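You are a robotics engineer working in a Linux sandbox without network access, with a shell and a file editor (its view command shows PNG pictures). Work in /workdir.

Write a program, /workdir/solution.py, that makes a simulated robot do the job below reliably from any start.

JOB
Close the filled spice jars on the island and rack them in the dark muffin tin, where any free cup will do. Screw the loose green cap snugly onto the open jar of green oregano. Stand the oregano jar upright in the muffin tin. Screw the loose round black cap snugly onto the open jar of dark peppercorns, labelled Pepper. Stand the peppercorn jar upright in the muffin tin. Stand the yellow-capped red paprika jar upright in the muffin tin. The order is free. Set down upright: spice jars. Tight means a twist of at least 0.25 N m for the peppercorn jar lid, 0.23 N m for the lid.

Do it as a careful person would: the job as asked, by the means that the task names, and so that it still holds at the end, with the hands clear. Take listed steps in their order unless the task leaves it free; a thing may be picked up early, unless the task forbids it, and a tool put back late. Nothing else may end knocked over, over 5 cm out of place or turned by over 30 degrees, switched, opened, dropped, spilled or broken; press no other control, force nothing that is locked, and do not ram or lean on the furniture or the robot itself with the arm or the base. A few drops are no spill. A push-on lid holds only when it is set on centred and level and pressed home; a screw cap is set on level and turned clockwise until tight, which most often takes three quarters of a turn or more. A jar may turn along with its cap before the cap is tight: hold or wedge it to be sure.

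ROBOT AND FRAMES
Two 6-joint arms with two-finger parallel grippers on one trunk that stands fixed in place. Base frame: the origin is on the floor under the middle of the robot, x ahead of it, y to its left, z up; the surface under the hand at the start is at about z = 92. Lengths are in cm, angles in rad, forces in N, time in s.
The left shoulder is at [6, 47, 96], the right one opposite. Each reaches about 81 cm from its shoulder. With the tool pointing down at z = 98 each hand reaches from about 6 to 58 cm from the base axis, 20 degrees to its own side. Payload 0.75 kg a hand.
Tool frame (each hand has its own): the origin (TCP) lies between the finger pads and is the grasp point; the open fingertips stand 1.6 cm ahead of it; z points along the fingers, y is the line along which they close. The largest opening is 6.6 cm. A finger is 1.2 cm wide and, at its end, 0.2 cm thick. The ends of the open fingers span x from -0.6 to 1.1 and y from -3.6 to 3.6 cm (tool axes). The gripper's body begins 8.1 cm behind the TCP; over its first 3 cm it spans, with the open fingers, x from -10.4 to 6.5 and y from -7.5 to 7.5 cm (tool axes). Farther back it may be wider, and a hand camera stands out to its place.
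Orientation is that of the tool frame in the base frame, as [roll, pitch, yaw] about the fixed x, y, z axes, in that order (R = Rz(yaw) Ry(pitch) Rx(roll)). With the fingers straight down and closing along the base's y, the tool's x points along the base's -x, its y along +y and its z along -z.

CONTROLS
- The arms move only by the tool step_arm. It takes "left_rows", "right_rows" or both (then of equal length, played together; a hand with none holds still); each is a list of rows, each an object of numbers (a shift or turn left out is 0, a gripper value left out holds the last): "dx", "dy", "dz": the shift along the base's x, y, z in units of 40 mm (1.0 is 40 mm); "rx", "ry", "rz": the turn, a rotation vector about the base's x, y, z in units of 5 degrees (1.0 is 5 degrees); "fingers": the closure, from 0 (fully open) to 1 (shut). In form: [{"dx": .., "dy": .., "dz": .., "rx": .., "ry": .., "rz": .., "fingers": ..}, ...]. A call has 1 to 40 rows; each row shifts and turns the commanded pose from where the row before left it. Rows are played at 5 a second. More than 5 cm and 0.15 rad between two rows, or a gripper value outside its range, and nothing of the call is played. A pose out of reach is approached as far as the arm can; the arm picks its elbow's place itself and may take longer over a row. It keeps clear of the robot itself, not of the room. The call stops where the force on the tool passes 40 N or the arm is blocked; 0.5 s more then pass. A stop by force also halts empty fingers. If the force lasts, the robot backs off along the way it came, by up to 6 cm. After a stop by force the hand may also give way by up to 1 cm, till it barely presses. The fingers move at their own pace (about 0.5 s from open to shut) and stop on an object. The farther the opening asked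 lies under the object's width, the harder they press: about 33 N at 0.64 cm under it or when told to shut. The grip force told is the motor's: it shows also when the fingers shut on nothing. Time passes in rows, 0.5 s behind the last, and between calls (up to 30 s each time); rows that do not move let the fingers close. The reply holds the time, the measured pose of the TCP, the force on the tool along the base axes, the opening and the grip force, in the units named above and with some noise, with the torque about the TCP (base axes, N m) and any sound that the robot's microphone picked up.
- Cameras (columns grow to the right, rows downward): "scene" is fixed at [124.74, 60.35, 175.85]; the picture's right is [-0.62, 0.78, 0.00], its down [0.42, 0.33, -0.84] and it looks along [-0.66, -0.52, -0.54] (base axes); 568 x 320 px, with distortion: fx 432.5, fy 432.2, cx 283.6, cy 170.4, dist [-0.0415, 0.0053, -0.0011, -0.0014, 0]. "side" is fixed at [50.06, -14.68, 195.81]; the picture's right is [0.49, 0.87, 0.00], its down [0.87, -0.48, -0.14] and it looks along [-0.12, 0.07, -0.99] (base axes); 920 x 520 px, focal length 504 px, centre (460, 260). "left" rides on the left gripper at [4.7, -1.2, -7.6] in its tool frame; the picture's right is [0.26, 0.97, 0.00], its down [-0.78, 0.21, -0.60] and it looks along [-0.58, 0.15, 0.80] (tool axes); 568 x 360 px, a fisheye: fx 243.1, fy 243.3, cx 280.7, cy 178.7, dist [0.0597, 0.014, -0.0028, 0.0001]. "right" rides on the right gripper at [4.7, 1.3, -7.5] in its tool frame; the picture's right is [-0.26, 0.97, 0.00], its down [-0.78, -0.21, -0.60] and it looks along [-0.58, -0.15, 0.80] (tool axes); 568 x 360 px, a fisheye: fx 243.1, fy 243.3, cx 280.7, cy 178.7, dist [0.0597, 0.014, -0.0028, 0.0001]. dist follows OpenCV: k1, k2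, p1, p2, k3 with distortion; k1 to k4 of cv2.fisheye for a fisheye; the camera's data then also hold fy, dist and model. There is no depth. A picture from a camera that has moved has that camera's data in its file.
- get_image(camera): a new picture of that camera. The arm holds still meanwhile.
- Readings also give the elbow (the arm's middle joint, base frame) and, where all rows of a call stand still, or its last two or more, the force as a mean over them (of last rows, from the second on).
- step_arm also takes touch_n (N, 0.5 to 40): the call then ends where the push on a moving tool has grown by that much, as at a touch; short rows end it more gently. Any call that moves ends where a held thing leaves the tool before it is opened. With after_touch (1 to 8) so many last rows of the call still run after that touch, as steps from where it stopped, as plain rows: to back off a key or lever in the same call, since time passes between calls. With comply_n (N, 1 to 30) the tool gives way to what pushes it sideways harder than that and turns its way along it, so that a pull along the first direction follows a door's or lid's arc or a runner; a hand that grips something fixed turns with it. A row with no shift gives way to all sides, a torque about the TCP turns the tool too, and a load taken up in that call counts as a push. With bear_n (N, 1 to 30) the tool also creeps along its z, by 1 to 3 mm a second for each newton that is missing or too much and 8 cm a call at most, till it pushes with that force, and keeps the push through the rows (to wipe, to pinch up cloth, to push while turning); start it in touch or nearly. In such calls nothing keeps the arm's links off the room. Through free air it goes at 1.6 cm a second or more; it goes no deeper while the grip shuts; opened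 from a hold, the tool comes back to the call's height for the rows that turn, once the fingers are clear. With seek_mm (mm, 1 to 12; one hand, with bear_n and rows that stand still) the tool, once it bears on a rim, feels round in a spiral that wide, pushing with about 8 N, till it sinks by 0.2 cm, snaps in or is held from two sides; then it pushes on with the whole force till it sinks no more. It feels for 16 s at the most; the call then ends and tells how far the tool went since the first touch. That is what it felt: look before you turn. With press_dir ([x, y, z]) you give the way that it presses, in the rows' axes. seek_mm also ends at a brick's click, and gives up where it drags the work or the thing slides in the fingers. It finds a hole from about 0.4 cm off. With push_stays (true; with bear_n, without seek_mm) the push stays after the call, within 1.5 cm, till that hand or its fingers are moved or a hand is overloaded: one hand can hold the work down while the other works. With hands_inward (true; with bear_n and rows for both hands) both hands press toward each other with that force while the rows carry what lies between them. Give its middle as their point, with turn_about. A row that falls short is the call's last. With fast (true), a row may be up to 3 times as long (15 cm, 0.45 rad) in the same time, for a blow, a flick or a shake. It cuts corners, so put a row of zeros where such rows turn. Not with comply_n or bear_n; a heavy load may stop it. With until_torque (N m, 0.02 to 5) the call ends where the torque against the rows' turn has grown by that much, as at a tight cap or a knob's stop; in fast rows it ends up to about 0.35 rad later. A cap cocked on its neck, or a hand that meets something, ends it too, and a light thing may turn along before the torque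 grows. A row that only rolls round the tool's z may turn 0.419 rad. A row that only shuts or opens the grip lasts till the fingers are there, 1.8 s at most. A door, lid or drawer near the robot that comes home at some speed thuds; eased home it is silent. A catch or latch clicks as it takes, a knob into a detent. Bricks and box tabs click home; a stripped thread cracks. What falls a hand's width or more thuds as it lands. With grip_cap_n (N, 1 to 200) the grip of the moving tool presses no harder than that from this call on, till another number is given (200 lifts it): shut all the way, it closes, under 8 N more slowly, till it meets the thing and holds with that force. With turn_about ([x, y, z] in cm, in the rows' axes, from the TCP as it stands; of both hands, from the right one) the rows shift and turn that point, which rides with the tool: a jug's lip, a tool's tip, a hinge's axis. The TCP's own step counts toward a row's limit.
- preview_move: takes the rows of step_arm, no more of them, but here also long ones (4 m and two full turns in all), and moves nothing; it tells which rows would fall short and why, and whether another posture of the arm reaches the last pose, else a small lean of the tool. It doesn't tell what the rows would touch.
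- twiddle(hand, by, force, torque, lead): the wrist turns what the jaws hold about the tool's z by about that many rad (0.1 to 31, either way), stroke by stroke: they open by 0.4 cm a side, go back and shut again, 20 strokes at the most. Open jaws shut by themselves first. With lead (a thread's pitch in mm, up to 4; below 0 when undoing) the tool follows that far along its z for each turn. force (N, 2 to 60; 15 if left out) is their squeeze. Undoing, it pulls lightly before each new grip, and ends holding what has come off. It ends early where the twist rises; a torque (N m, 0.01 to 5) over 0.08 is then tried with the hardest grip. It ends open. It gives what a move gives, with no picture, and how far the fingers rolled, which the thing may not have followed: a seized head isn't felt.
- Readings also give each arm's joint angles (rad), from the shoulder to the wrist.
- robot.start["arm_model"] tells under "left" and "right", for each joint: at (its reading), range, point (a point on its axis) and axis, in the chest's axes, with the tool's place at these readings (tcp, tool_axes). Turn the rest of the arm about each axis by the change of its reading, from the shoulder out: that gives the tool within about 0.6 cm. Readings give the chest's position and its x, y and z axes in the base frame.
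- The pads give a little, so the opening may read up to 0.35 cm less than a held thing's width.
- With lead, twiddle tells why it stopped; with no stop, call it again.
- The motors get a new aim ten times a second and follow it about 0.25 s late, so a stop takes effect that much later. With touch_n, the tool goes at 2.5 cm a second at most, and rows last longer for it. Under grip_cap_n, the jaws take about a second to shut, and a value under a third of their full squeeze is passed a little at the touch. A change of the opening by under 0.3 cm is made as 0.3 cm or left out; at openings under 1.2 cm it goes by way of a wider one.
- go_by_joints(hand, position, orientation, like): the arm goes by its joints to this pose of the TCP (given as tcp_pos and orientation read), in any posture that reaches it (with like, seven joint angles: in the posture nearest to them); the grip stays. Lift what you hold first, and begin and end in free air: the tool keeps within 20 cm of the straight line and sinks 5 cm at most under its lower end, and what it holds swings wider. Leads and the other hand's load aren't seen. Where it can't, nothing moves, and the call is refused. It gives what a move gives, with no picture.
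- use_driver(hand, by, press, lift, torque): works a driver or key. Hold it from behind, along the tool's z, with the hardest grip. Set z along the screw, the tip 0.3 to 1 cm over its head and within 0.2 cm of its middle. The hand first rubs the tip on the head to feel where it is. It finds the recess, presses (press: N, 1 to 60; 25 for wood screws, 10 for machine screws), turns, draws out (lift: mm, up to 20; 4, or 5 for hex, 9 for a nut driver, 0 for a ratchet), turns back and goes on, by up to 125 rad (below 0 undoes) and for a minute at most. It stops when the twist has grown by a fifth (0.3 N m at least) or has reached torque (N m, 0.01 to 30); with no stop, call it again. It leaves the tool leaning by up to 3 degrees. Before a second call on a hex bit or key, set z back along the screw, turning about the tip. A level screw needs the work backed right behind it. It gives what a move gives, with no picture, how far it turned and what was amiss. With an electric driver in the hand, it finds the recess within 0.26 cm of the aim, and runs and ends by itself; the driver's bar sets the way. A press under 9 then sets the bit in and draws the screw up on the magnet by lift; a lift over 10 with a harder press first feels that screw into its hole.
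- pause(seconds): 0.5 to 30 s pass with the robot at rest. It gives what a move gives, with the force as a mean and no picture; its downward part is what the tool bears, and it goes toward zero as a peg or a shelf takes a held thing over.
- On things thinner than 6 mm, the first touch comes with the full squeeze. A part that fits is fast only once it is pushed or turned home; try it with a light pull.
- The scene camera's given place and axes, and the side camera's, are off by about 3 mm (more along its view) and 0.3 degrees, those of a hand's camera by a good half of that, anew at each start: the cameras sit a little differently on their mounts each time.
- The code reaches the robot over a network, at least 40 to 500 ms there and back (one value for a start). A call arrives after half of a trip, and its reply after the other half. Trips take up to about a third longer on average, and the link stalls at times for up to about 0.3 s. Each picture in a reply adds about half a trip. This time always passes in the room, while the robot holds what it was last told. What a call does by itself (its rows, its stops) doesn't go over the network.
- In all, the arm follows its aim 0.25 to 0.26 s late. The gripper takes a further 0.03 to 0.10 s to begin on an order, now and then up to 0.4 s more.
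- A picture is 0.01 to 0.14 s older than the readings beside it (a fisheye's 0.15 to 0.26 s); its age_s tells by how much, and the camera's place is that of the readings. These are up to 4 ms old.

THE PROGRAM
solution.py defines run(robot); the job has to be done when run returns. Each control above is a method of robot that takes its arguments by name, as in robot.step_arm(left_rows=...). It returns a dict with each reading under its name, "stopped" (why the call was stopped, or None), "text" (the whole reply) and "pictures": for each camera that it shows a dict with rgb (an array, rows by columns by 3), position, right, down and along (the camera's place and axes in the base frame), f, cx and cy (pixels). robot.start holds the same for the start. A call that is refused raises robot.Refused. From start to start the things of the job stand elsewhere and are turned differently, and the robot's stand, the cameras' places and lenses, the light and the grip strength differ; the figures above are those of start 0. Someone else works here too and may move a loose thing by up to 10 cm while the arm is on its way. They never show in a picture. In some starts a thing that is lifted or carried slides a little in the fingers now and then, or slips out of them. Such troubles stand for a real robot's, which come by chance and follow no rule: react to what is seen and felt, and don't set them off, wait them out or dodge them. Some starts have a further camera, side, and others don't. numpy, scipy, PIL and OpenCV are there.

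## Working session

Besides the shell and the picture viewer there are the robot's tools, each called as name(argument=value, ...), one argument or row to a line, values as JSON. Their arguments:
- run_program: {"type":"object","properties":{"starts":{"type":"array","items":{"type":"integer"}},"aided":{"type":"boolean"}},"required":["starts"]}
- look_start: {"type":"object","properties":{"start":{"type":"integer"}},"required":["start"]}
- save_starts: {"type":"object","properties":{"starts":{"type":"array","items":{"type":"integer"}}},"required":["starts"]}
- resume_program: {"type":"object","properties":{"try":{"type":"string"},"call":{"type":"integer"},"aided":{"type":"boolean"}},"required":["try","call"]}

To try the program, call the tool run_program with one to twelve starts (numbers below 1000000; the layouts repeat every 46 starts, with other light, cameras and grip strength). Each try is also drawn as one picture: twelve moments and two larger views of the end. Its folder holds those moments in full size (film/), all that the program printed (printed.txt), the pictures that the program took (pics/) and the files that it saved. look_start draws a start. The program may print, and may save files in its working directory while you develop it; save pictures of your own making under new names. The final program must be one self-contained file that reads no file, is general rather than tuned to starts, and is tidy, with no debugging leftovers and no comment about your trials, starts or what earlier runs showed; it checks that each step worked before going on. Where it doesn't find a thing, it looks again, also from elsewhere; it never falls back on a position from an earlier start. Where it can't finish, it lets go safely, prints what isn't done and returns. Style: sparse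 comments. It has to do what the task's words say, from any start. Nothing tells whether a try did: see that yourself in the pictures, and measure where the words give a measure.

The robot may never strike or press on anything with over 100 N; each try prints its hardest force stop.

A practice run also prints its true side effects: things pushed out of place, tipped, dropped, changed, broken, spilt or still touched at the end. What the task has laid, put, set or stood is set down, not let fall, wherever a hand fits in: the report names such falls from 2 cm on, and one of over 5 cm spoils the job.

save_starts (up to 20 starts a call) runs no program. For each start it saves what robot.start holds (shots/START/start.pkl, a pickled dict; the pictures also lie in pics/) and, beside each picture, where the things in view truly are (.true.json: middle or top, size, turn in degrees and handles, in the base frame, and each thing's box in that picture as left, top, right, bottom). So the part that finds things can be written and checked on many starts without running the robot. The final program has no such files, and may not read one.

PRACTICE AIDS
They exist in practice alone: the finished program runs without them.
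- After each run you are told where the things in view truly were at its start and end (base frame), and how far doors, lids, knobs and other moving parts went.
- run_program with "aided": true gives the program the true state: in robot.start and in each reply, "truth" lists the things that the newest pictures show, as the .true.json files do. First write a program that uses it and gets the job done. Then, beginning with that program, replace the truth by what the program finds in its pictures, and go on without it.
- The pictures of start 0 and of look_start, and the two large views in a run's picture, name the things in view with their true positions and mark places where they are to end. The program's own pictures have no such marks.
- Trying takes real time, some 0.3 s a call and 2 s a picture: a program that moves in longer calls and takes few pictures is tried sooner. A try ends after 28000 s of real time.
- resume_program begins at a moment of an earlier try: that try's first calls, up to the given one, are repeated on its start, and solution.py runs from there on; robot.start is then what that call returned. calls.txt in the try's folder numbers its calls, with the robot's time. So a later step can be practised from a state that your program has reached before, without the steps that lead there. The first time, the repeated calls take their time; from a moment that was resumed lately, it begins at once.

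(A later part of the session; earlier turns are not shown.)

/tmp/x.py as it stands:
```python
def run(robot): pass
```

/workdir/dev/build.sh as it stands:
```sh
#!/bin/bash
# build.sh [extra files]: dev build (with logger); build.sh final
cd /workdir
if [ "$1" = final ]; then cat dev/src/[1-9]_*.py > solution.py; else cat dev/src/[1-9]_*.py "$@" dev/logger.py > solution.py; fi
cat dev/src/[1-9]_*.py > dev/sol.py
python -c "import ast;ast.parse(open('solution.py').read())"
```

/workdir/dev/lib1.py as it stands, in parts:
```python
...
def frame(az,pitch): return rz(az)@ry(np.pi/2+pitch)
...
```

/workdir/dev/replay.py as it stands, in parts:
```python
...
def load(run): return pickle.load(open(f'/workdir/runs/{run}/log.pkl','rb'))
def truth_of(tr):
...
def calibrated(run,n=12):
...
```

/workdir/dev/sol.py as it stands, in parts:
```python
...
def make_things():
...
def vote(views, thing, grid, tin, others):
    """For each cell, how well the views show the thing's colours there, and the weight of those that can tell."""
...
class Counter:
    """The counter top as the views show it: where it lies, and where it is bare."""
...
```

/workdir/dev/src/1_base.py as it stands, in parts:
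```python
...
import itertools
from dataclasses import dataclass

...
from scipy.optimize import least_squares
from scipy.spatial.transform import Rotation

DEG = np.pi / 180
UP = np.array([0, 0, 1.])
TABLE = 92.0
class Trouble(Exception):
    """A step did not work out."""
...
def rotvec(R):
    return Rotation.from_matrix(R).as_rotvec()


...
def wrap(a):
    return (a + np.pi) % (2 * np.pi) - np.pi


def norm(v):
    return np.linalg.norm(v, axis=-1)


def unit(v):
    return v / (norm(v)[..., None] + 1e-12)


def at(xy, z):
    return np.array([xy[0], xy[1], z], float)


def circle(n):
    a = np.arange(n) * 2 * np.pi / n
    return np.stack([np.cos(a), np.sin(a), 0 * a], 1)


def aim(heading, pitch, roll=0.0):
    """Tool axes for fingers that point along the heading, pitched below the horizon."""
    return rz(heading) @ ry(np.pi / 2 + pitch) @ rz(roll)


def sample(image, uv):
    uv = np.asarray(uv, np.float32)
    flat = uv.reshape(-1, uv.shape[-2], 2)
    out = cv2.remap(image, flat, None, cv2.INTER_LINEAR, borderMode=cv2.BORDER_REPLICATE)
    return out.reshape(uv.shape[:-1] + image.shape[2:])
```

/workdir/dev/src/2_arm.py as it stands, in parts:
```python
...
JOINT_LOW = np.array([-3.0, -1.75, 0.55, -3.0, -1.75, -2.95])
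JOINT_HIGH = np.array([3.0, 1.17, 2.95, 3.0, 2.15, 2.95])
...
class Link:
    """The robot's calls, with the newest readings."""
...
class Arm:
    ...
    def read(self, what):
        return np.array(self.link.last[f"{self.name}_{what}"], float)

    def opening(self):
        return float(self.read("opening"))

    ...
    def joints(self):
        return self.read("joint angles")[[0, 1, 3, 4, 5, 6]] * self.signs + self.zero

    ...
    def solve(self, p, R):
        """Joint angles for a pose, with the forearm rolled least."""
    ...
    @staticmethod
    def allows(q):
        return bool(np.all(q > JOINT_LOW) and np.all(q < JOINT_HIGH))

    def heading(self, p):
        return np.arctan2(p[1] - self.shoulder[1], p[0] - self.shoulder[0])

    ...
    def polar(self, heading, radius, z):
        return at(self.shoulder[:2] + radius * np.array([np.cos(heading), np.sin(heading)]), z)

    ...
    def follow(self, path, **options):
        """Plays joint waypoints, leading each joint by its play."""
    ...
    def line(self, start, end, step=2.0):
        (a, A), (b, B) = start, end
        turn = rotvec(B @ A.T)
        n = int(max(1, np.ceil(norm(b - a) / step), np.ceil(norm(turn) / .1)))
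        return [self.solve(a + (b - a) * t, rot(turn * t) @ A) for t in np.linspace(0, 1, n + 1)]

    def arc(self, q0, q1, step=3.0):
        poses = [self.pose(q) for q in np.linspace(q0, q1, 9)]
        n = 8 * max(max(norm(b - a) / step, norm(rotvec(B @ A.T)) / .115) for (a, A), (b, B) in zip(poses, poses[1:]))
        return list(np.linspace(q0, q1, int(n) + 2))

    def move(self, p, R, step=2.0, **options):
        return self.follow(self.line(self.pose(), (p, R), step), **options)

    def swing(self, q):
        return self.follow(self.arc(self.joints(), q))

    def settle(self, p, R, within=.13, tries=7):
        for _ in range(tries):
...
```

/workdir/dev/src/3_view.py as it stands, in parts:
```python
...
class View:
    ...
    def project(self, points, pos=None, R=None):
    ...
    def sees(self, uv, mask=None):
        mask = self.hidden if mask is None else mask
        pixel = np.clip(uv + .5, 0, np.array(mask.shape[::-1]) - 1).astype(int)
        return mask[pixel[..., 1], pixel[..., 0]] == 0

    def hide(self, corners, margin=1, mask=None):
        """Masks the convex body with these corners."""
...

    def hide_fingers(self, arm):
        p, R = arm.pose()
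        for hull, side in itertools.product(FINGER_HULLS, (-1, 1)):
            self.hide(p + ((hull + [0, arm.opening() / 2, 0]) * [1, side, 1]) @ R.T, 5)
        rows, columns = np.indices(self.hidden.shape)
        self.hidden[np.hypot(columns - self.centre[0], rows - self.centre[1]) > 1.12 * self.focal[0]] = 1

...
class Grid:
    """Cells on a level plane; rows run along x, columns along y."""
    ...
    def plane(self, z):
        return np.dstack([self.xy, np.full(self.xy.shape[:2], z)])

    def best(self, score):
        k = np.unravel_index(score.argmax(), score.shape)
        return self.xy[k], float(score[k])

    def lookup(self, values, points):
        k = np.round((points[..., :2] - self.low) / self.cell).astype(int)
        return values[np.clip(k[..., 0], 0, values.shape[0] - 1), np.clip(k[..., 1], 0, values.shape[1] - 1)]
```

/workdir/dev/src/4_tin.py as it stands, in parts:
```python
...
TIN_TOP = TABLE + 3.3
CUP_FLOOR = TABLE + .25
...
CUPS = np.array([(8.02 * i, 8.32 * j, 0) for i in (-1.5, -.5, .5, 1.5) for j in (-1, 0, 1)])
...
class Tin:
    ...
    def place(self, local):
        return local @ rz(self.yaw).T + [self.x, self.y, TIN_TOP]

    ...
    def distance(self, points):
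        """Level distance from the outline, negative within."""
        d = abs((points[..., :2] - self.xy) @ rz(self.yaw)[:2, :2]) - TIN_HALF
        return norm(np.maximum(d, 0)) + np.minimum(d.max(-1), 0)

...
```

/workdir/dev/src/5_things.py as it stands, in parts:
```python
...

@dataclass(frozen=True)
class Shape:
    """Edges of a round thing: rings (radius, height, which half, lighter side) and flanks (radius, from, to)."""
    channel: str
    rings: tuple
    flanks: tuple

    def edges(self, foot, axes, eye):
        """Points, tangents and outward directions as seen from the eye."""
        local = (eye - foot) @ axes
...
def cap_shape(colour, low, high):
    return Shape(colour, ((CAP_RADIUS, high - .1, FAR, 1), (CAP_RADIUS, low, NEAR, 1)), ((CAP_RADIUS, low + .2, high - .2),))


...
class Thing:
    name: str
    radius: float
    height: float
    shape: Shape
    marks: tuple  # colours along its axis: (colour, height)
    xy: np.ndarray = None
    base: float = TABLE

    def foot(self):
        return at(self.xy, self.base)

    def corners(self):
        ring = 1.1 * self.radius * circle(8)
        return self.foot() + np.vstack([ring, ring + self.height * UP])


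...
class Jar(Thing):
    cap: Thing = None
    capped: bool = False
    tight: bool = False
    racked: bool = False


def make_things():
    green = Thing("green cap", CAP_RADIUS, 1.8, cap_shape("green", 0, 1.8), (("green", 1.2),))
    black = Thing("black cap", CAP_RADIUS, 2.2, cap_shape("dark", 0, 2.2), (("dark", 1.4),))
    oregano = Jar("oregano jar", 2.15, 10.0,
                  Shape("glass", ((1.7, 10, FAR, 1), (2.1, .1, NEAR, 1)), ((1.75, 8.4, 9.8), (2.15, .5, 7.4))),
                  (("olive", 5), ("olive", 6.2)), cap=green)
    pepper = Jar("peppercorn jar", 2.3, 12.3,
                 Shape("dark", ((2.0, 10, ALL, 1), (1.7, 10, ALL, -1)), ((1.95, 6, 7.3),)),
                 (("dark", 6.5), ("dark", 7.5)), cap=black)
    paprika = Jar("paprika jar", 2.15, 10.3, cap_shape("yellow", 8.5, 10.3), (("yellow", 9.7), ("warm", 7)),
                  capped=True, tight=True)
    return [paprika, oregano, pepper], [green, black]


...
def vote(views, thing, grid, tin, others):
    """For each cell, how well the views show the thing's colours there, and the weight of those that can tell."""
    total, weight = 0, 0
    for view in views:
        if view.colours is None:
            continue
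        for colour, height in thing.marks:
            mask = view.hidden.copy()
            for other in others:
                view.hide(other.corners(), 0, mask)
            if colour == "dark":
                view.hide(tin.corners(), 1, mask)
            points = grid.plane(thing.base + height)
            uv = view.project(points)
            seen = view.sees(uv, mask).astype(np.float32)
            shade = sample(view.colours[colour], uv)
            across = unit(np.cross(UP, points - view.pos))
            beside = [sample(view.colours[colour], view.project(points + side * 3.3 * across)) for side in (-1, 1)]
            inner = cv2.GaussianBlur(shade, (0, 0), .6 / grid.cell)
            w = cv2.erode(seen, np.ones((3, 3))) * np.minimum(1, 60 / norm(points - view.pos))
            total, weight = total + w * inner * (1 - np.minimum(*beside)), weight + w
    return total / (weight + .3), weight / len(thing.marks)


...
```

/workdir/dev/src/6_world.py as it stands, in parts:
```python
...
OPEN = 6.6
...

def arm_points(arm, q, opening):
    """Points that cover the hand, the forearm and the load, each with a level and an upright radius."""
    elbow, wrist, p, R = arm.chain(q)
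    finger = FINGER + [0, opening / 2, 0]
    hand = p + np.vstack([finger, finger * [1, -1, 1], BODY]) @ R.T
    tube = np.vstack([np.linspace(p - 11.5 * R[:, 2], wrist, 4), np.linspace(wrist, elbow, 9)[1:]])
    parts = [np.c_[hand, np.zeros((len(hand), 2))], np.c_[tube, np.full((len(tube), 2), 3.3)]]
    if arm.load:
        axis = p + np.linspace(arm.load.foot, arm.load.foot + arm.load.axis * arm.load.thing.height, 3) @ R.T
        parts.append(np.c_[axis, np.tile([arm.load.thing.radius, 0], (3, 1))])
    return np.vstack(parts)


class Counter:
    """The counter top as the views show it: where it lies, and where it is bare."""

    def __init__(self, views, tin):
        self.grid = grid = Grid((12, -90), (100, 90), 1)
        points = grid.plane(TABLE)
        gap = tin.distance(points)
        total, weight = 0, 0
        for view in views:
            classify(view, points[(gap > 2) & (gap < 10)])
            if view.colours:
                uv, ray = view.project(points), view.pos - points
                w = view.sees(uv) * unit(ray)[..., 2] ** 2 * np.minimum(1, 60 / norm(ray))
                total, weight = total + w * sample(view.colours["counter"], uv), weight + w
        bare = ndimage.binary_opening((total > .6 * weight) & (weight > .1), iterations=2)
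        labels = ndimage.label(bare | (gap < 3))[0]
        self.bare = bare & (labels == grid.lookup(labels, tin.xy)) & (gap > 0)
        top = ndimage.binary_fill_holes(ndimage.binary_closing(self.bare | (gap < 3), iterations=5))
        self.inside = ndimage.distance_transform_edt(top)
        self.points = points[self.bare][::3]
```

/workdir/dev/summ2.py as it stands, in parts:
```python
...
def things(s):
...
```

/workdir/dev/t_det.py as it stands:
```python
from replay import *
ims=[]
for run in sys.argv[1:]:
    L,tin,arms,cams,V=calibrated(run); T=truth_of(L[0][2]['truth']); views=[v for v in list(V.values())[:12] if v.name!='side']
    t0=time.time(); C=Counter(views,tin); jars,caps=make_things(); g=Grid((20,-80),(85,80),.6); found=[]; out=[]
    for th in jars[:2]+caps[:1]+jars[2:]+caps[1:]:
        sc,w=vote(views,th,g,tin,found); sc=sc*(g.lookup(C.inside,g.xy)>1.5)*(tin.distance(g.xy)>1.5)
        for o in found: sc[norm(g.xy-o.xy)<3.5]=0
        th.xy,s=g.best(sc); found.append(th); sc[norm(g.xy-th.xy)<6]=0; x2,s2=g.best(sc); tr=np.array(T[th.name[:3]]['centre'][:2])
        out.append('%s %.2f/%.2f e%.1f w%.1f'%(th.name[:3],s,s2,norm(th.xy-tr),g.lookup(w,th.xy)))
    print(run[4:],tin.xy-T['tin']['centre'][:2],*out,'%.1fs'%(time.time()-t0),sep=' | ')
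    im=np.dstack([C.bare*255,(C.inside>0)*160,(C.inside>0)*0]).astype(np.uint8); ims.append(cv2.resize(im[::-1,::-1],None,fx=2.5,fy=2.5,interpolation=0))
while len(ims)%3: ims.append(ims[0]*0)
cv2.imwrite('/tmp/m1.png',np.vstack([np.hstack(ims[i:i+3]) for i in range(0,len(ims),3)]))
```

View /tmp/m1.png

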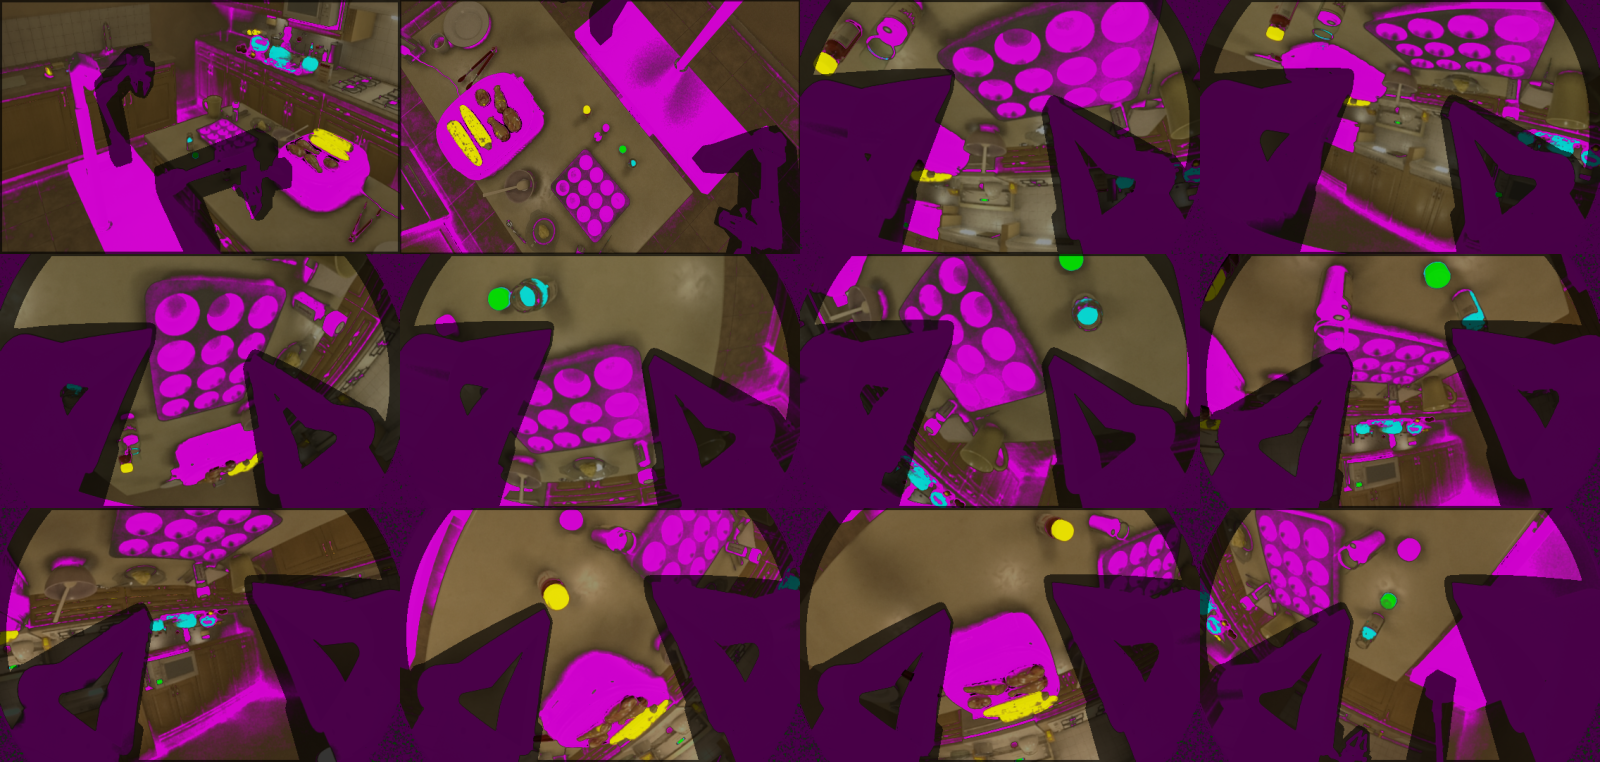

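```bash
cd /workdir; cat > dev/t_dbg.py <<'E'
from replay import *
L,tin,arms,cams,V=calibrated('012_start22'); views=list(V.values())[:12]; C=Counter(views,tin); T=truth_of(L[0][2]['truth']); jars,caps=make_things(); g=Grid((20,-80),(85,80),.6)
tr=np.array(T['gre']['centre'][:2]); print(tr,g.lookup(C.inside,tr),tin.distance(tr),tin)
for v in views:
    sc,w=vote([v],caps[0],g,tin,[]); print(g.lookup(sc,tr).round(2),g.lookup(w,tr).round(2),g.best(sc))
E
python dev/t_dbg.py
```

```text
[40.5 11. ] 0.0 13.993735897917535 Tin(x=np.float64(67.42772532119726), y=np.float64(16.43548062215157), yaw=np.float64(1.6413013194484949))
0.0 0.0 (array([41. , 16.6]), 0.00013601694422184045)
0.61 0.56 (array([40.4, 11.8]), 0.6401307116110357)
0.0 0.0 (array([ 20., -80.]), 0.0)
0.0 0.0 (array([ 20., -80.]), 0.0)
0.0 0.0 (array([ 20., -80.]), 0.0)
0.76 1.0 (array([40.4, 11.8]), 0.7639885407227736)
0.0 0.0 (array([40.4, 12.4]), 0.744143220094534)
0.76 1.0 (array([40.4, 11.2]), 0.7643295709903424)
0.0 0.0 (array([ 20., -80.]), 0.0)
0.0 0.0 (array([ 20., -80.]), 0.0)
0.0 0.0 (array([ 73.4, -41.6]), 0.00021406339678483512)
0.59 1.0 (array([40.4, 10. ]), 0.6884688138961792)
```

```bash
cd /workdir; sed -i 's/g.lookup(C.inside,g.xy)/C.grid.lookup(C.inside,g.xy)/; s/e%.1f w%.1f.%(th.name\[:3\],s,s2,norm(th.xy-tr),g.lookup(w,th.xy))/e%.1f w%.1f %s'"'"'%(th.name[:3],s,s2,norm(th.xy-tr),g.lookup(w,th.xy),(x2-tin.xy).astype(int) if s2>.4 else "")/' dev/t_det.py
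sed -i 's/total + w \* inner \* (1 - np.minimum(\*beside))/total + w * inner * (1 - beside[0]) * (1 - beside[1])/' dev/src/5_things.py; dev/build.sh /tmp/x.py;  python dev/t_det.py 012_start0 012_start21 012_start39 012_start31 012_start22 011_start3
```

```text
start0 | [-0.05  0.31] | pap 0.84/0.23 e0.8 w4.4  | ore 0.72/0.12 e1.0 w4.5  | gre 0.89/0.00 e0.2 w2.4  | pep 0.80/0.30 e0.7 w2.4  | bla 0.82/0.59 e0.4 w1.4 [21 26] | 1.0s
start21 | [ 0.7  -0.28] | pap 0.92/0.45 e1.3 w2.3 [-29 -16] | ore 0.77/0.12 e0.6 w2.9  | gre 0.86/0.00 e0.8 w2.0  | pep 0.71/0.64 e0.9 w2.3 [-32 -11] | bla 0.87/0.15 e0.7 w3.0  | 0.9s
start39 | [-0.1   0.09] | pap 0.92/0.45 e2.1 w2.1 [-22 -45] | ore 0.76/0.11 e0.4 w2.5  | gre 0.91/0.00 e0.1 w3.5  | pep 0.76/0.35 e0.5 w2.8  | bla 0.92/0.17 e0.3 w3.5  | 0.9s
start31 | [ 0.83 -0.85] | pap 0.86/0.14 e0.6 w4.4  | ore 0.71/0.08 e1.5 w3.4  | gre 0.90/0.00 e0.7 w3.4  | pep 0.82/0.40 e1.8 w1.4 [-30 -14] | bla 0.84/0.16 e2.0 w3.3  | 0.9s
start22 | [0.03 1.14] | pap 0.96/0.29 e1.2 w5.0  | ore 0.75/0.06 e1.9 w3.3  | gre 0.84/0.00 e0.4 w3.0  | pep 0.87/0.81 e0.6 w5.5 [-27 -20] | bla 0.87/0.26 e0.6 w2.0  | 0.9s
start3 | [-0.15  0.26] | pap 0.96/0.22 e0.4 w4.8  | ore 0.91/0.06 e0.5 w2.8  | gre 0.85/0.00 e0.1 w1.8  | pep 0.85/0.37 e1.0 w3.0  | bla 0.71/0.40 e1.2 w1.8  | 1.1s
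```

```bash
cd /workdir; python - <<'E'
p='dev/src/6_world.py'; s=open(p).read()
s=s[:s.index('class Counter:')]+'''class Counter:
    """The counter top as the views show it: how much room there is at each place, and what else stands on it."""

    def __init__(self, views, tin, things=()):
        self.grid = grid = Grid((12, -90), (100, 90), 1)
        points = grid.plane(TABLE)
        gap = tin.distance(points)
        total, weight, known = 0, 0, gap < 4
        for view in views:
            if view.colours:
                uv, ray = view.project(points), view.pos - points
                seen = view.sees(uv, view.mask_of([tin, *things]))
                w = seen * unit(ray)[..., 2] ** 2 * np.minimum(1, 60 / norm(ray))
                total, weight = total + w * sample(view.colours["counter"], uv), weight + w
        for thing in things:
            known |= norm(grid.xy - thing.xy) < 6
        bare = ndimage.binary_opening(known | (total > .55 * weight) & (weight > .05), iterations=2)
        labels = ndimage.label(bare)[0]
        bare = labels == grid.lookup(labels, tin.xy)
        top = cv2.fillConvexPoly(np.zeros(bare.shape, np.uint8), cv2.convexHull(cv2.findNonZero(bare.astype(np.uint8))), 1)
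        self.inside = ndimage.distance_transform_edt(top)
        foreign = ndimage.binary_opening(~bare & (self.inside > 4) & (weight > .3), iterations=3)
        self.foreign = ndimage.distance_transform_edt(~foreign) if foreign.any() else np.full(bare.shape, 99.)
        self.room = ndimage.distance_transform_edt(ndimage.binary_closing(bare, iterations=2))
        self.points = points[bare & ~known][::3]


class World:
    """What is known of the scene, and the room that it leaves the arms."""

    def __init__(self, arms):
        self.arms, self.tin, self.counter = arms, None, None
        self.jars, self.caps = make_things()

    def standing(self):
        """The things that stand on the counter or in the tin."""
        held = [arm.load.thing for arm in self.arms if arm.load]
        loose = [jar.cap for jar in self.jars if not jar.capped]
        return [thing for thing in self.jars + loose if thing not in held and thing.xy is not None]

    def clearance(self, arm, q, target=None, skip=(), opening=OPEN):
        """Smallest gap between the arm and the scene; the open fingers may come closer to their target."""
        points = arm_points(arm, q, opening)
        wide, low = points[:, 3], points[:, 2] - points[:, 4]
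        gaps = [low - TABLE + 1.2, np.maximum(self.tin.distance(points) - wide, low - TIN_TOP + .6),
                np.maximum(self.counter.grid.lookup(self.counter.foreign, points) - wide + 1, low - TABLE - 14)]
        for thing in self.standing():
            if thing not in skip:
                level = norm(points[:, :2] - thing.xy) - wide - thing.radius + .8 * (thing is target)
                gaps.append(np.maximum(level, low - thing.base - thing.height))
        return np.min(gaps)

    def path_gaps(self, arm, path, target):
        other = self.other(arm)
        theirs = arm_points(other, other.joints(), other.opening())
        gaps = []
        for q in path:
            ours = arm_points(arm, q, arm.opening())
            between = distance.cdist(ours[:, :3], theirs[:, :3]) - ours[:, 3:4] - theirs[:, 3]
            gaps.append(min(between.min(), self.clearance(arm, q, target, opening=arm.opening())))
        return np.array(gaps)

    def other(self, arm):
        return self.arms[arm is self.arms[0]]

    def route(self, arm, goal, target=None):
        """A free way to these joint angles: straight if possible, else around things, else over them."""
        start, best = arm.joints(), (.2, None)
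        for rise, bulge in itertools.product((None, 0, 3, 7, 12), (0, -7, 7, -14)):
            path = arm.sweep(start, goal, rise, bulge)
            if not all(arm.allows(q, .12) for q in path[1:]) or abs(np.diff(path, axis=0))[1:].max(initial=0) > .6:
                continue
            gaps = self.path_gaps(arm, path, target)
            steps = np.arange(len(path))
            wanted = np.minimum(2.6, np.minimum(gaps[0] - .3 + .5 * steps, gaps[-1] - .3 + .5 * steps[::-1]))
            if np.all(gaps >= wanted):
                return path
            best = max(best, (np.min(gaps[gaps < wanted]), path), key=lambda pair: pair[0])
        if best[1] is None:
            raise Trouble(f"no free way for the {arm.name} arm")
        return best[1]


'''
s=s.replace('''def arm_points''','''@dataclass
class Load:
    """A held thing, with its foot and its axis in the tool frame."""
    thing: Thing
    foot: np.ndarray
    axis: np.ndarray


def arm_points''')
open(p,'w').write(s)
p='dev/src/1_base.py'; s=open(p).read()
s=s.replace('from scipy.spatial.transform','from scipy.spatial import distance\nfrom scipy.spatial.transform').replace('import dataclass','import dataclass, replace')
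open(p,'w').write(s)
p='dev/src/3_view.py'; s=open(p).read()
s=s.replace('''    def hide_fingers(''','''    def mask_of(self, bodies):
        mask = self.hidden.copy()
        for body in bodies:
            self.hide(body.corners(), 1, mask)
        return mask

    def hide_fingers(''')
open(p,'w').write(s)
p='dev/src/5_things.py'; s=open(p).read()
s=s.replace('''            mask = view.hidden.copy()
            for other in others:
                view.hide(other.corners(), 0, mask)
            if colour == "dark":
                view.hide(tin.corners(), 1, mask)
''','''            mask = view.mask_of([*others, tin] if colour == "dark" else others)
''')
s=s.replace('''    cap: Thing = None
    capped: bool = False
    tight: bool = False
    racked: bool = False
''','''    cap: Thing = None
    closed_height: float = 0
    capped: bool = False
    tight: bool = False
    racked: bool = False

    def wear_cap(self, top):
        colour = self.cap.shape.channel
        self.capped, self.height = True, top
        self.shape, self.marks = cap_shape(colour, top - self.cap.height, top), ((colour, top - .7),)
''')
s=s.replace('''    marks: tuple  # colours along its axis: (colour, height)
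''','''    marks: tuple  # colours along its axis: (colour, height)
    grip_height: float
''')
s=s.replace('(("green", 1.2),))','(("green", 1.2),), 2.1)').replace('(("dark", 1.4),))','(("dark", 1.4),), 2.3)').replace(', cap=green)',', 6.2, cap=green, closed_height=10.3)').replace(', cap=black)',', 7.8, cap=black, closed_height=12.6)').replace('("warm", 7)),\n','("warm", 7)), 6.2,\n')
open(p,'w').write(s)
p='dev/src/2_arm.py'; s=open(p).read()
s=s.replace('''    def allows(q):
        return bool(np.all(q > JOINT_LOW) and np.all(q < JOINT_HIGH))
''','''    def allows(q, slack=0.0):
        return bool(np.all(q > JOINT_LOW - slack * np.eye(6)[2]) and np.all(q < JOINT_HIGH))
''')
a=s.index('    def arc('); b=s.index('    def move(')
s=s[:a]+'''    def sweep(self, q0, q1, rise=None, bulge=0):
        """Waypoints on an arc round the shoulder; with a rise, up first and down last."""
        (a, A), (b, B) = self.pose(q0), self.pose(q1)
        if rise is not None:
            top = max(a[2], b[2]) + rise
            up, down = self.line((a, A), (at(a, top), A)), self.line((at(b, top), B), (b, B))
            return [q0] + up[1:-1] + self.sweep(up[-1], down[0], None, bulge) + down[1:]
        ends = np.array([[self.heading(p), self.reach(p), p[2]] for p in (a, b)])

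        def waypoint(t):
            return (self.polar(*ends[0] + t * (ends[1] - ends[0]) + [0, bulge * np.sin(np.pi * t), 0]),
                    self.pose(q0 + t * (q1 - q0))[1])

        poses = [waypoint(t) for t in np.linspace(0, 1, 9)]
        step = 2.2 if self.load else 3
        n = 8 * max(max(norm(b - a) / step, norm(rotvec(B @ A.T)) / .115) for (a, A), (b, B) in zip(poses, poses[1:]))
        return [q0] + [self.solve(*waypoint(t)) for t in np.linspace(0, 1, int(n) + 2)[1:]]

    def drawn_in(self, p, R):
        """The pose itself, or if it is beyond an easy reach, the same drawn in towards the shoulder."""
        w = p - R[:, 2] * self.lengths[2] - self.shoulder
        excess = norm(w[:2]) - np.sqrt(max(58.6 ** 2 - w[2] ** 2, 0))
        return p - max(excess, 0) * at(unit(w[:2]), 0), R

'''+s[b:]
s=s.replace('''    def swing(self, q):
        return self.follow(self.arc(self.joints(), q))

''','')
open(p,'w').write(s)
E
cat > dev/src/7_plan.py <<'E'
# ---------------------------------------------------------------- planning

PAD = np.array([.25, 0, 0])  # where a held thing's axis crosses the pads, in the tool frame
DOWN = 90 * DEG
HOLDER_PITCH, HOLDER_HEIGHT = 10 * DEG, -4.3  # the steadying hand, its height taken from the closed jar's top
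STROKE = 90 * DEG
LIFT = 3.0


@dataclass(frozen=True)
class Grip:
    arm: Arm
    pitch: float
    turn: float  # of the fingers' heading, from the arm's own

    def pose(self, point, back=0.0):
        """The tool's pose with its pads on the point, or that far back from it."""
        R = aim(self.arm.heading(point) + self.turn, self.pitch)
        p = point - R @ (PAD + back * UP)
        return self.arm.drawn_in(p, R) if back else (p, R)


@dataclass(frozen=True)
class Transfer:
    thing: Thing
    take: Grip
    give: Grip
    xy: np.ndarray
    cup: int
    cost: float


def near_look(thing):
    return 8.5 if isinstance(thing, Jar) else 5.5


def holder_point(jar):
    return at(jar.xy, jar.base + jar.closed_height + HOLDER_HEIGHT)


class Planner:
    """Chooses hands, grips and places. A cost of infinity means that it cannot be done."""

    def __init__(self, world):
        self.world = world

    def pose_cost(self, arm, poses, target, skip, spare):
        cost = 0
        for pose in poses:
            q = arm.solve(*pose)
            if not arm.allows(q, -.03 * spare) or abs(q[3]) > min(1.05, 2 * abs(q[4]) + .05):
                return np.inf
            gap = self.world.clearance(arm, q, target, skip)
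            if gap < .8 + .4 * spare:
                return np.inf
            cost = max(cost, 2 * max(0, 2.4 - gap) + 8 * max(0, .9 - q[2]) + 3 * max(0, q[2] - 2.5) + .7 * abs(q[3]))
        return cost

    def grip_cost(self, grip, thing, foot, spare=1, skip=()):
        """Cost of holding the thing at that place, of coming and going, and of lifting it from there."""
        point, near = foot + thing.grip_height * UP, near_look(thing)
        lift = 0 if thing in self.world.caps else LIFT + (TIN_TOP - TABLE - 1) * (foot[2] > TABLE)
        poses = [grip.pose(point), grip.pose(point + lift * UP), grip.pose(point, near / 2), grip.pose(point, near)]
        if norm(poses[2][0] - poses[0][0] + near / 2 * poses[0][1][:, 2]) > .7:
            return np.inf
        return self.pose_cost(grip.arm, poses, None, [thing, *skip], spare) + .4 * abs(grip.turn)

    def best_grip(self, arm, pitch, thing, foot, spare=1, skip=()):
        best = np.inf, None
        widest = 140 if pitch > 70 * DEG else 40
        for turn in sorted(np.arange(-widest, widest + 1, 20) * DEG, key=abs):
            if best[0] > .4 * abs(turn):
                grip = Grip(arm, pitch, turn)
                best = min(best, (self.grip_cost(grip, thing, foot, spare, skip), grip), key=lambda pair: pair[0])
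        return best

    def ways_to_take(self, thing):
        pitches = (90, 75, 60, 48, 36, 26) if isinstance(thing, Jar) else (90, 78, 66, 54)
        for arm, pitch in itertools.product(self.world.arms, pitches):
            if arm.reach(thing.xy) < 80:
                cost, grip = self.best_grip(arm, pitch * DEG, thing, thing.foot(), 0)
                if grip:
                    yield cost + abs(pitch - (60 if isinstance(thing, Jar) else 90)) / 40, grip

    def transfer(self, thing, places, takes=None):
        """The cheapest carry to one of the places, each given as (cost, xy, cup)."""
        takes, best = list(self.ways_to_take(thing)) if takes is None else takes, None
        options = sorted(((a + b + (norm(xy - thing.xy) / 15 if cup is None else 0), take, xy, cup)
                          for (a, take), (b, xy, cup) in itertools.product(takes, places)), key=lambda option: option[0])
        for cost, take, xy, cup in options:
            if best and best.cost <= cost:
                break
            if take.arm.reach(xy) < 60 + 20 * np.cos(take.pitch):
                more, give = self.best_grip(take.arm, take.pitch, thing, at(xy, TABLE if cup is None else CUP_FLOOR))
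                if give and (not best or cost + more < best.cost):
                    best = Transfer(thing, take, give, xy, cup, cost + more)
        return best

    def spots(self, thing, cell=3):
        """Bare places on the counter for this thing."""
        world = self.world
        xy = world.counter.grid.xy[::cell, ::cell].reshape(-1, 2)
        good = (world.counter.grid.lookup(world.counter.room, xy) >= 5.5) & (world.tin.distance(xy) > 5)
        good &= xy[:, 0] < world.tin.x
        for other in world.standing():
            if other is not thing:
                good &= norm(xy - other.xy) > 7.5
        return xy[good]

    def free_cups(self):
        """The empty cups as places; those that would block others from the arms cost more."""
        cups = self.world.tin.place(CUPS)[:, :2]
        taken = [jar.xy for jar in self.world.jars if jar.racked]
        free = [k for k, xy in enumerate(cups) if all(norm(xy - other) > 4 for other in taken)]
        reach = np.min([arm.reach(cups) for arm in self.world.arms], 0)
        return [((len(taken) < 2) * max(0, 72 - reach[k]) / 8, cups[k], k) for k in free if reach[k] < 79]

    def to_tin(self, jar):
        """The next carry that brings the jar into the tin, or to where the other hand can do so."""
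        cups = self.free_cups()
        best = self.transfer(jar, cups)
        if best and best.cost < 6:
            return best
        home, takes, relays = jar.xy, list(self.ways_to_take(jar)), []
        spots = self.spots(jar, 4)
        for arm in self.world.arms:
            ease = abs(arm.reach(spots) - 55) / 10 + norm(spots - home) / 12
            for xy in spots[np.argsort(ease)[:6]]:
                jar.xy = xy
                onward = self.transfer(jar, cups, [way for way in self.ways_to_take(jar) if way[1].arm is arm])
                jar.xy = home
                if onward:
                    relays.append((onward.cost + 3, xy, None))
        relay = self.transfer(jar, relays, takes)
        return min(filter(None, (best, relay)), key=lambda plan: plan.cost, default=None)

    def twist_grip(self, arm, xy):
        """The screwing hand at mid-stroke, with its narrow side to the steadying hand."""
        return Grip(arm, DOWN, wrap(self.world.other(arm).heading(xy) - arm.heading(xy)))

    def station_cost(self, arm, jar, xy, spare):
        """Cost of closing the jar at xy with this arm from above and the other one from the side."""
        holder, middle = self.world.other(arm), self.twist_grip(arm, xy)
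        if not (26 < arm.reach(xy) < 49.2 - spare and 40 < holder.reach(xy) < 78 - spare):
            return np.inf
        hold, top = holder_point(replace(jar, xy=xy)), at(xy, TABLE + jar.closed_height + .3)
        side = [Grip(holder, HOLDER_PITCH, 0).pose(hold, back) for back in (0, 4, 8)]
        above = [replace(middle, turn=middle.turn + k * STROKE / 2).pose(top) for k in (-1, 0, 1)]
        cost = self.pose_cost(holder, side, None, [jar, jar.cap], spare)
        return cost + self.pose_cost(arm, above, None, [jar], spare) if cost < np.inf else cost

    def to_station(self, jar):
        """Cost, screwing arm, and the carry that is needed first, if any."""
        best, takes = (np.inf, None, None), list(self.ways_to_take(jar))
        for arm in self.world.arms:
            fetch = 0 if jar.capped or self.cap_grip(arm, jar.cap) else 3 + max(0, arm.reach(jar.cap.xy) - 55) / 5
            here = self.station_cost(arm, jar, jar.xy, 0) + fetch
            spots = self.spots(jar, 2)
            stations = [(self.station_cost(arm, jar, xy, 1), xy, None) for xy in spots]
            plan = self.transfer(jar, sorted((s for s in stations if s[0] < np.inf), key=lambda s: s[0])[:25], takes)
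            options = [best, (here, arm, None)] + ([(plan.cost + 6 + fetch, arm, plan)] if plan else [])
            best = min(options, key=lambda option: option[0])
        return best

    def cap_grip(self, arm, cap):
        return self.best_grip(arm, DOWN, cap, cap.foot(), 0)[1]

    def within_reach(self, arm, thing, radius):
        """A carry that brings the thing to about that far from the arm's shoulder, or at least nearer."""
        places = [(abs(arm.reach(xy) - radius) / 3, xy, None) for xy in self.spots(thing) if norm(xy - thing.xy) > 4]
        return self.transfer(thing, places)

    def make_room(self, jar):
        """A carry that takes the nearest other thing away from a jar for which there is no plan."""
        others = [t for t in self.world.standing() if t is not jar and t.base == TABLE]
        for other in sorted(others, key=lambda thing: norm(thing.xy - jar.xy)):
            places = [(max(0, 25 - norm(xy - jar.xy)) / 2, xy, None) for xy in self.spots(other) if norm(xy - other.xy) > 6]
            plan = self.transfer(other, places)
            if plan:
                return plan
        return None

    def next_step(self):
        """What to do now: ("carry", transfer), ("cap", arm, jar) or ("tighten", arm, jar)."""
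        todo = [jar for jar in self.world.jars if not jar.racked and jar.xy is not None]
        for jar in todo:
            plan = jar.tight and self.to_tin(jar)
            if plan:
                return "carry", plan
        options = [(*self.to_station(jar), jar) for jar in todo if not jar.tight and (jar.capped or jar.cap.xy is not None)]
        for cost, arm, plan, jar in sorted(options, key=lambda option: option[0] - 4 * option[3].capped):
            if arm is None:
                continue
            if plan:
                return "carry", plan
            if jar.capped:
                return "tighten", arm, jar
            if self.cap_grip(arm, jar.cap):
                return "cap", arm, jar
            plan = self.within_reach(arm, jar.cap, 46)
            if plan:
                return "carry", plan
        for jar in todo:
            plan = self.make_room(jar)
            if plan:
                return "carry", plan
        raise Trouble("no way was found to go on")


E
cat > dev/t_dry.py <<'E'
from replay import *
from summ2 import things
class FakeCounter:
    def __init__(s,edge,ymax):
        s.grid=Grid((12,-90),(100,90),1); x,y=s.grid.xy[...,0],s.grid.xy[...,1]; s.room=s.inside=np.minimum(x-edge,ymax-y); s.foreign=x*0+99
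rng=np.random.default_rng(1); jit=float(sys.argv[1]); S=[int(a) for a in sys.argv[2:]] or range(46)
for s in S:
    d=pickle.load(open(f'shots/{s}/start.pkl','rb')); o=things(s)
    if 'grn' not in o:
        if s+46>=54: continue
        o=things(s+46)
    class R_: start=d
    link=Link(R_); arms=[Arm(link,n) for n in ('left','right')]; W=World(arms); t=o['tin']; W.tin=Tin(*t['centre'][:2],t['yaw']*DEG)
    for th,k in zip(W.jars+W.caps,('pap','ore','pep','grn','blk')): th.xy=np.array(o[k]['centre'][:2],float)
    edge=27 if o['grn']['centre'][0]<38 else 32; edge=min(edge,o['grn']['centre'][0]-5); W.counter=FakeCounter(edge,W.tin.y+38)
    if jit:
        th=rng.choice(W.standing())
        for _ in range(50):
            xy=th.xy+rng.uniform(4,jit)*circle(36)[rng.integers(36),:2]
            if xy[0]>edge+3 and W.tin.distance(xy)>3.5 and all(norm(xy-u.xy)>5.5 for u in W.standing() if u is not th): th.xy=xy; break
    P=Planner(W); out=[]; t0=time.time()
    for n in range(16):
        if all(j.racked for j in W.jars): break
        try: st=P.next_step()
        except Trouble: out.append('STUCK'); break
        if st[0]=='carry':
            p=st[1]; p.thing.xy=p.xy+rng.normal(0,.15,2); out.append('%s%s%d%s'%(p.thing.name[:3],p.take.arm.name[0].upper(),round(p.take.pitch/DEG),'>%d,%d'%tuple(p.xy) if p.cup is None else '#%.0f'%p.cost))
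            if p.cup is not None: p.thing.racked=True; p.thing.base=CUP_FLOOR
        elif st[0]=='cap': st[2].wear_cap(st[2].closed_height); out.append('C'+st[1].name[0])
        else: st[2].tight=True; out.append('T'+st[1].name[0])
    else: out.append('LOOP')
    if not jit or len(out)>9 or out[-1] in('STUCK','LOOP'): print(s,*out,'%.0fs'%(time.time()-t0))
E
dev/build.sh /tmp/x.py; time python dev/t_dry.py 0
```

```text
0 papR36#1 Cr Tr pepL26#1 Cl Tl oreL60#1 1s
1 papR36#4 pepR60>34,-8 blaR66>39,-15 Cr Tr pepL26#1 Cl Tl oreL60#1 2s
2 papL36#1 pepL36>38,-12 blaR54>45,-21 Cr Tr pepL26#1 oreL36>38,-12 greL66>39,-3 Cr Tr oreL36#1 2s
3 papL26#2 oreL60>36,20 Cl Tl oreL36#2 pepR48>38,-12 Cr Tr pepL36#1 1s
4 papL36#2 pepR60>38,-12 blaR54>45,-21 Cr Tr pepL36#1 oreL60>40,14 Cl Tl oreL60#1 1s
5 papL36#1 pepR26>42,16 Cl Tl pepR26#1 oreL60>42,16 Cl Tl oreL60#1 1s
6 papR36#1 oreL60>34,12 Cl Tl oreL36#1 pepR60>42,-16 Cr Tr pepR60#0 1s
7 papL36#1 pepR26>38,-12 blaR54>45,-21 Cr Tr pepL36#2 oreL36>38,-12 greL66>39,-3 Cr Tr oreL36#1 2s
9 papR36#2 oreL60>40,14 Cl Tl oreL36#1 pepR60>42,-16 Cr Tr pepR60#0 1s
10 papR36#1 Cr Tr pepR48#1 oreL60>38,12 greL78>45,21 Cl Tl oreL36#1 1s
11 papR36#1 oreL60>36,20 Cl Tl oreL36#1 pepR48>38,-12 Cr Tr pepR48#0 1s
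12 papR36#1 greR54>33,6 Cl Tl oreL36#1 pepR48>38,-12 Cr Tr pepR48#0 2s
13 papR36#2 pepR60>32,-10 Cr Tr pepL26#1 Cl Tl oreL60#1 2s
14 papR48>44,-2 papL36#2 pepL60>40,14 Cl Tl pepL48#2 oreL60>44,18 Cl Tl oreL60#1 2s
15 papR60>36,-10 papL36#1 pepR60>40,-14 blaR78>33,-9 Cr Tr pepL26#1 oreL60>36,10 Cl Tl oreL60#1 2s
16 papR48#4 Cl Tl oreL36#1 Cr Tr pepR60#0 1s
17 papR26#4 blaR54>39,3 Cl Tl pepL36#1 oreL60>38,12 Cl Tl oreL60#1 1s
18 papL36#2 pepL60>38,20 Cl Tl pepL26#1 oreL60>36,22 Cl Tl oreL60#1 2s
19 papR36#1 oreL60>32,20 Cl Tl oreL36#2 pepL60>34,8 Cl Tl pepR60#0 2s
20 papR48#2 oreL60>40,14 greR66>39,6 Cl Tl oreR36#3 pepR36>38,12 blaR66>39,3 Cl Tl pepR36#2 1s
21 papL48#3 pepL60>36,22 Cl Tl pepL26#1 oreL60>38,22 Cl Tl oreL60#1 2s
22 papR60>40,-14 papL36#1 Cl Tl oreL36#2 pepR60>38,-12 blaL54>45,-6 blaL54>39,-3 Cr Tr pepL36#1 2s
23 papR26#4 oreL60>38,22 Cl Tl oreL36#1 pepL60>40,14 Cl Tl pepL60#0 2s
24 papR36#2 pepR60>42,-20 Cr Tr pepR26#1 oreR60>38,-12 Cr Tr oreR60#1 1s
25 papR36#1 pepR60>28,-20 Cr Tr pepL26#1 oreL60>36,10 Cl Tl oreL60#1 2s
26 papL36#2 oreL60>38,22 Cl Tl oreL36#1 pepL60>34,8 Cl Tl pepL60#0 1s
27 papR36#3 pepR60>38,-12 blaR54>45,-21 Cr Tr pepL36#1 oreL36>38,-12 greL66>39,-3 Cr Tr oreL36#1 2s
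28 papL36#1 pepL60>42,20 Cl Tl pepL48#1 oreL60>34,22 Cl Tl oreL60#1 2s
29 papL36#1 Cl Tl pepR26#1 oreL60>42,20 Cl Tl oreL60#1 1s
30 papL36#1 Cl Tl oreL36#2 pepR60>40,-14 Cr Tr pepL36#1 1s
31 papL36#1 oreL60>38,22 Cl Tl oreL36#2 pepL48>42,18 Cl Tl pepL48#0 1s
33 papL36#1 pepR60>38,-12 blaR54>45,-21 Cr Tr pepL36#1 oreL36>38,-12 greL66>39,-3 Cr Tr oreL36#1 2s
34 papR48>40,-2 papL36#2 pepL36>38,-12 blaR54>45,-21 Cr Tr pepL36#1 oreL60>40,14 Cl Tl oreL60#1 2s
35 papL60#2 Cl Tl pepL48#1 oreL60>38,22 Cl Tl oreL60#1 2s
37 papR36#1 pepR60>36,-10 Cr Tr pepL36#1 Cl Tl oreL60#1 1s
38 papR36#1 pepL60>40,14 Cl Tl pepL26#1 oreL60>44,18 Cl Tl oreL60#1 1s
39 papR36#1 oreR60>44,-18 Cr Tr oreR36#2 pepR60>40,-20 Cr Tr pepR60#0 1s
40 papR36#1 Cl Tl oreL36#1 blaL78>39,0 blaL66>33,0 Cr Tr pepL48#0 2s
41 pepL60>45,12 papL36#1 pepR26>38,-12 blaR66>45,-21 Cr Tr pepL36#1 oreL60>38,12 Cl Tl oreL60#1 2s
42 papR26#1 Cl Tl oreL36#1 pepL60>40,14 Cl Tl pepL60#0 1s
43 papR60>40,-6 papL36#1 pepR60>40,-14 blaR54>45,-24 Cr Tr pepL26#1 oreR36>38,-12 greL66>39,-3 Cr Tr oreL36#1 2s
44 papR36#1 pepL36>38,-12 blaR66>45,-24 Cr Tr pepL26#1 oreL36>38,-12 greL66>39,-3 Cr Tr oreL36#1 2s
real	1m5.754s
user	1m2.663s
sys	0m0.274s
```

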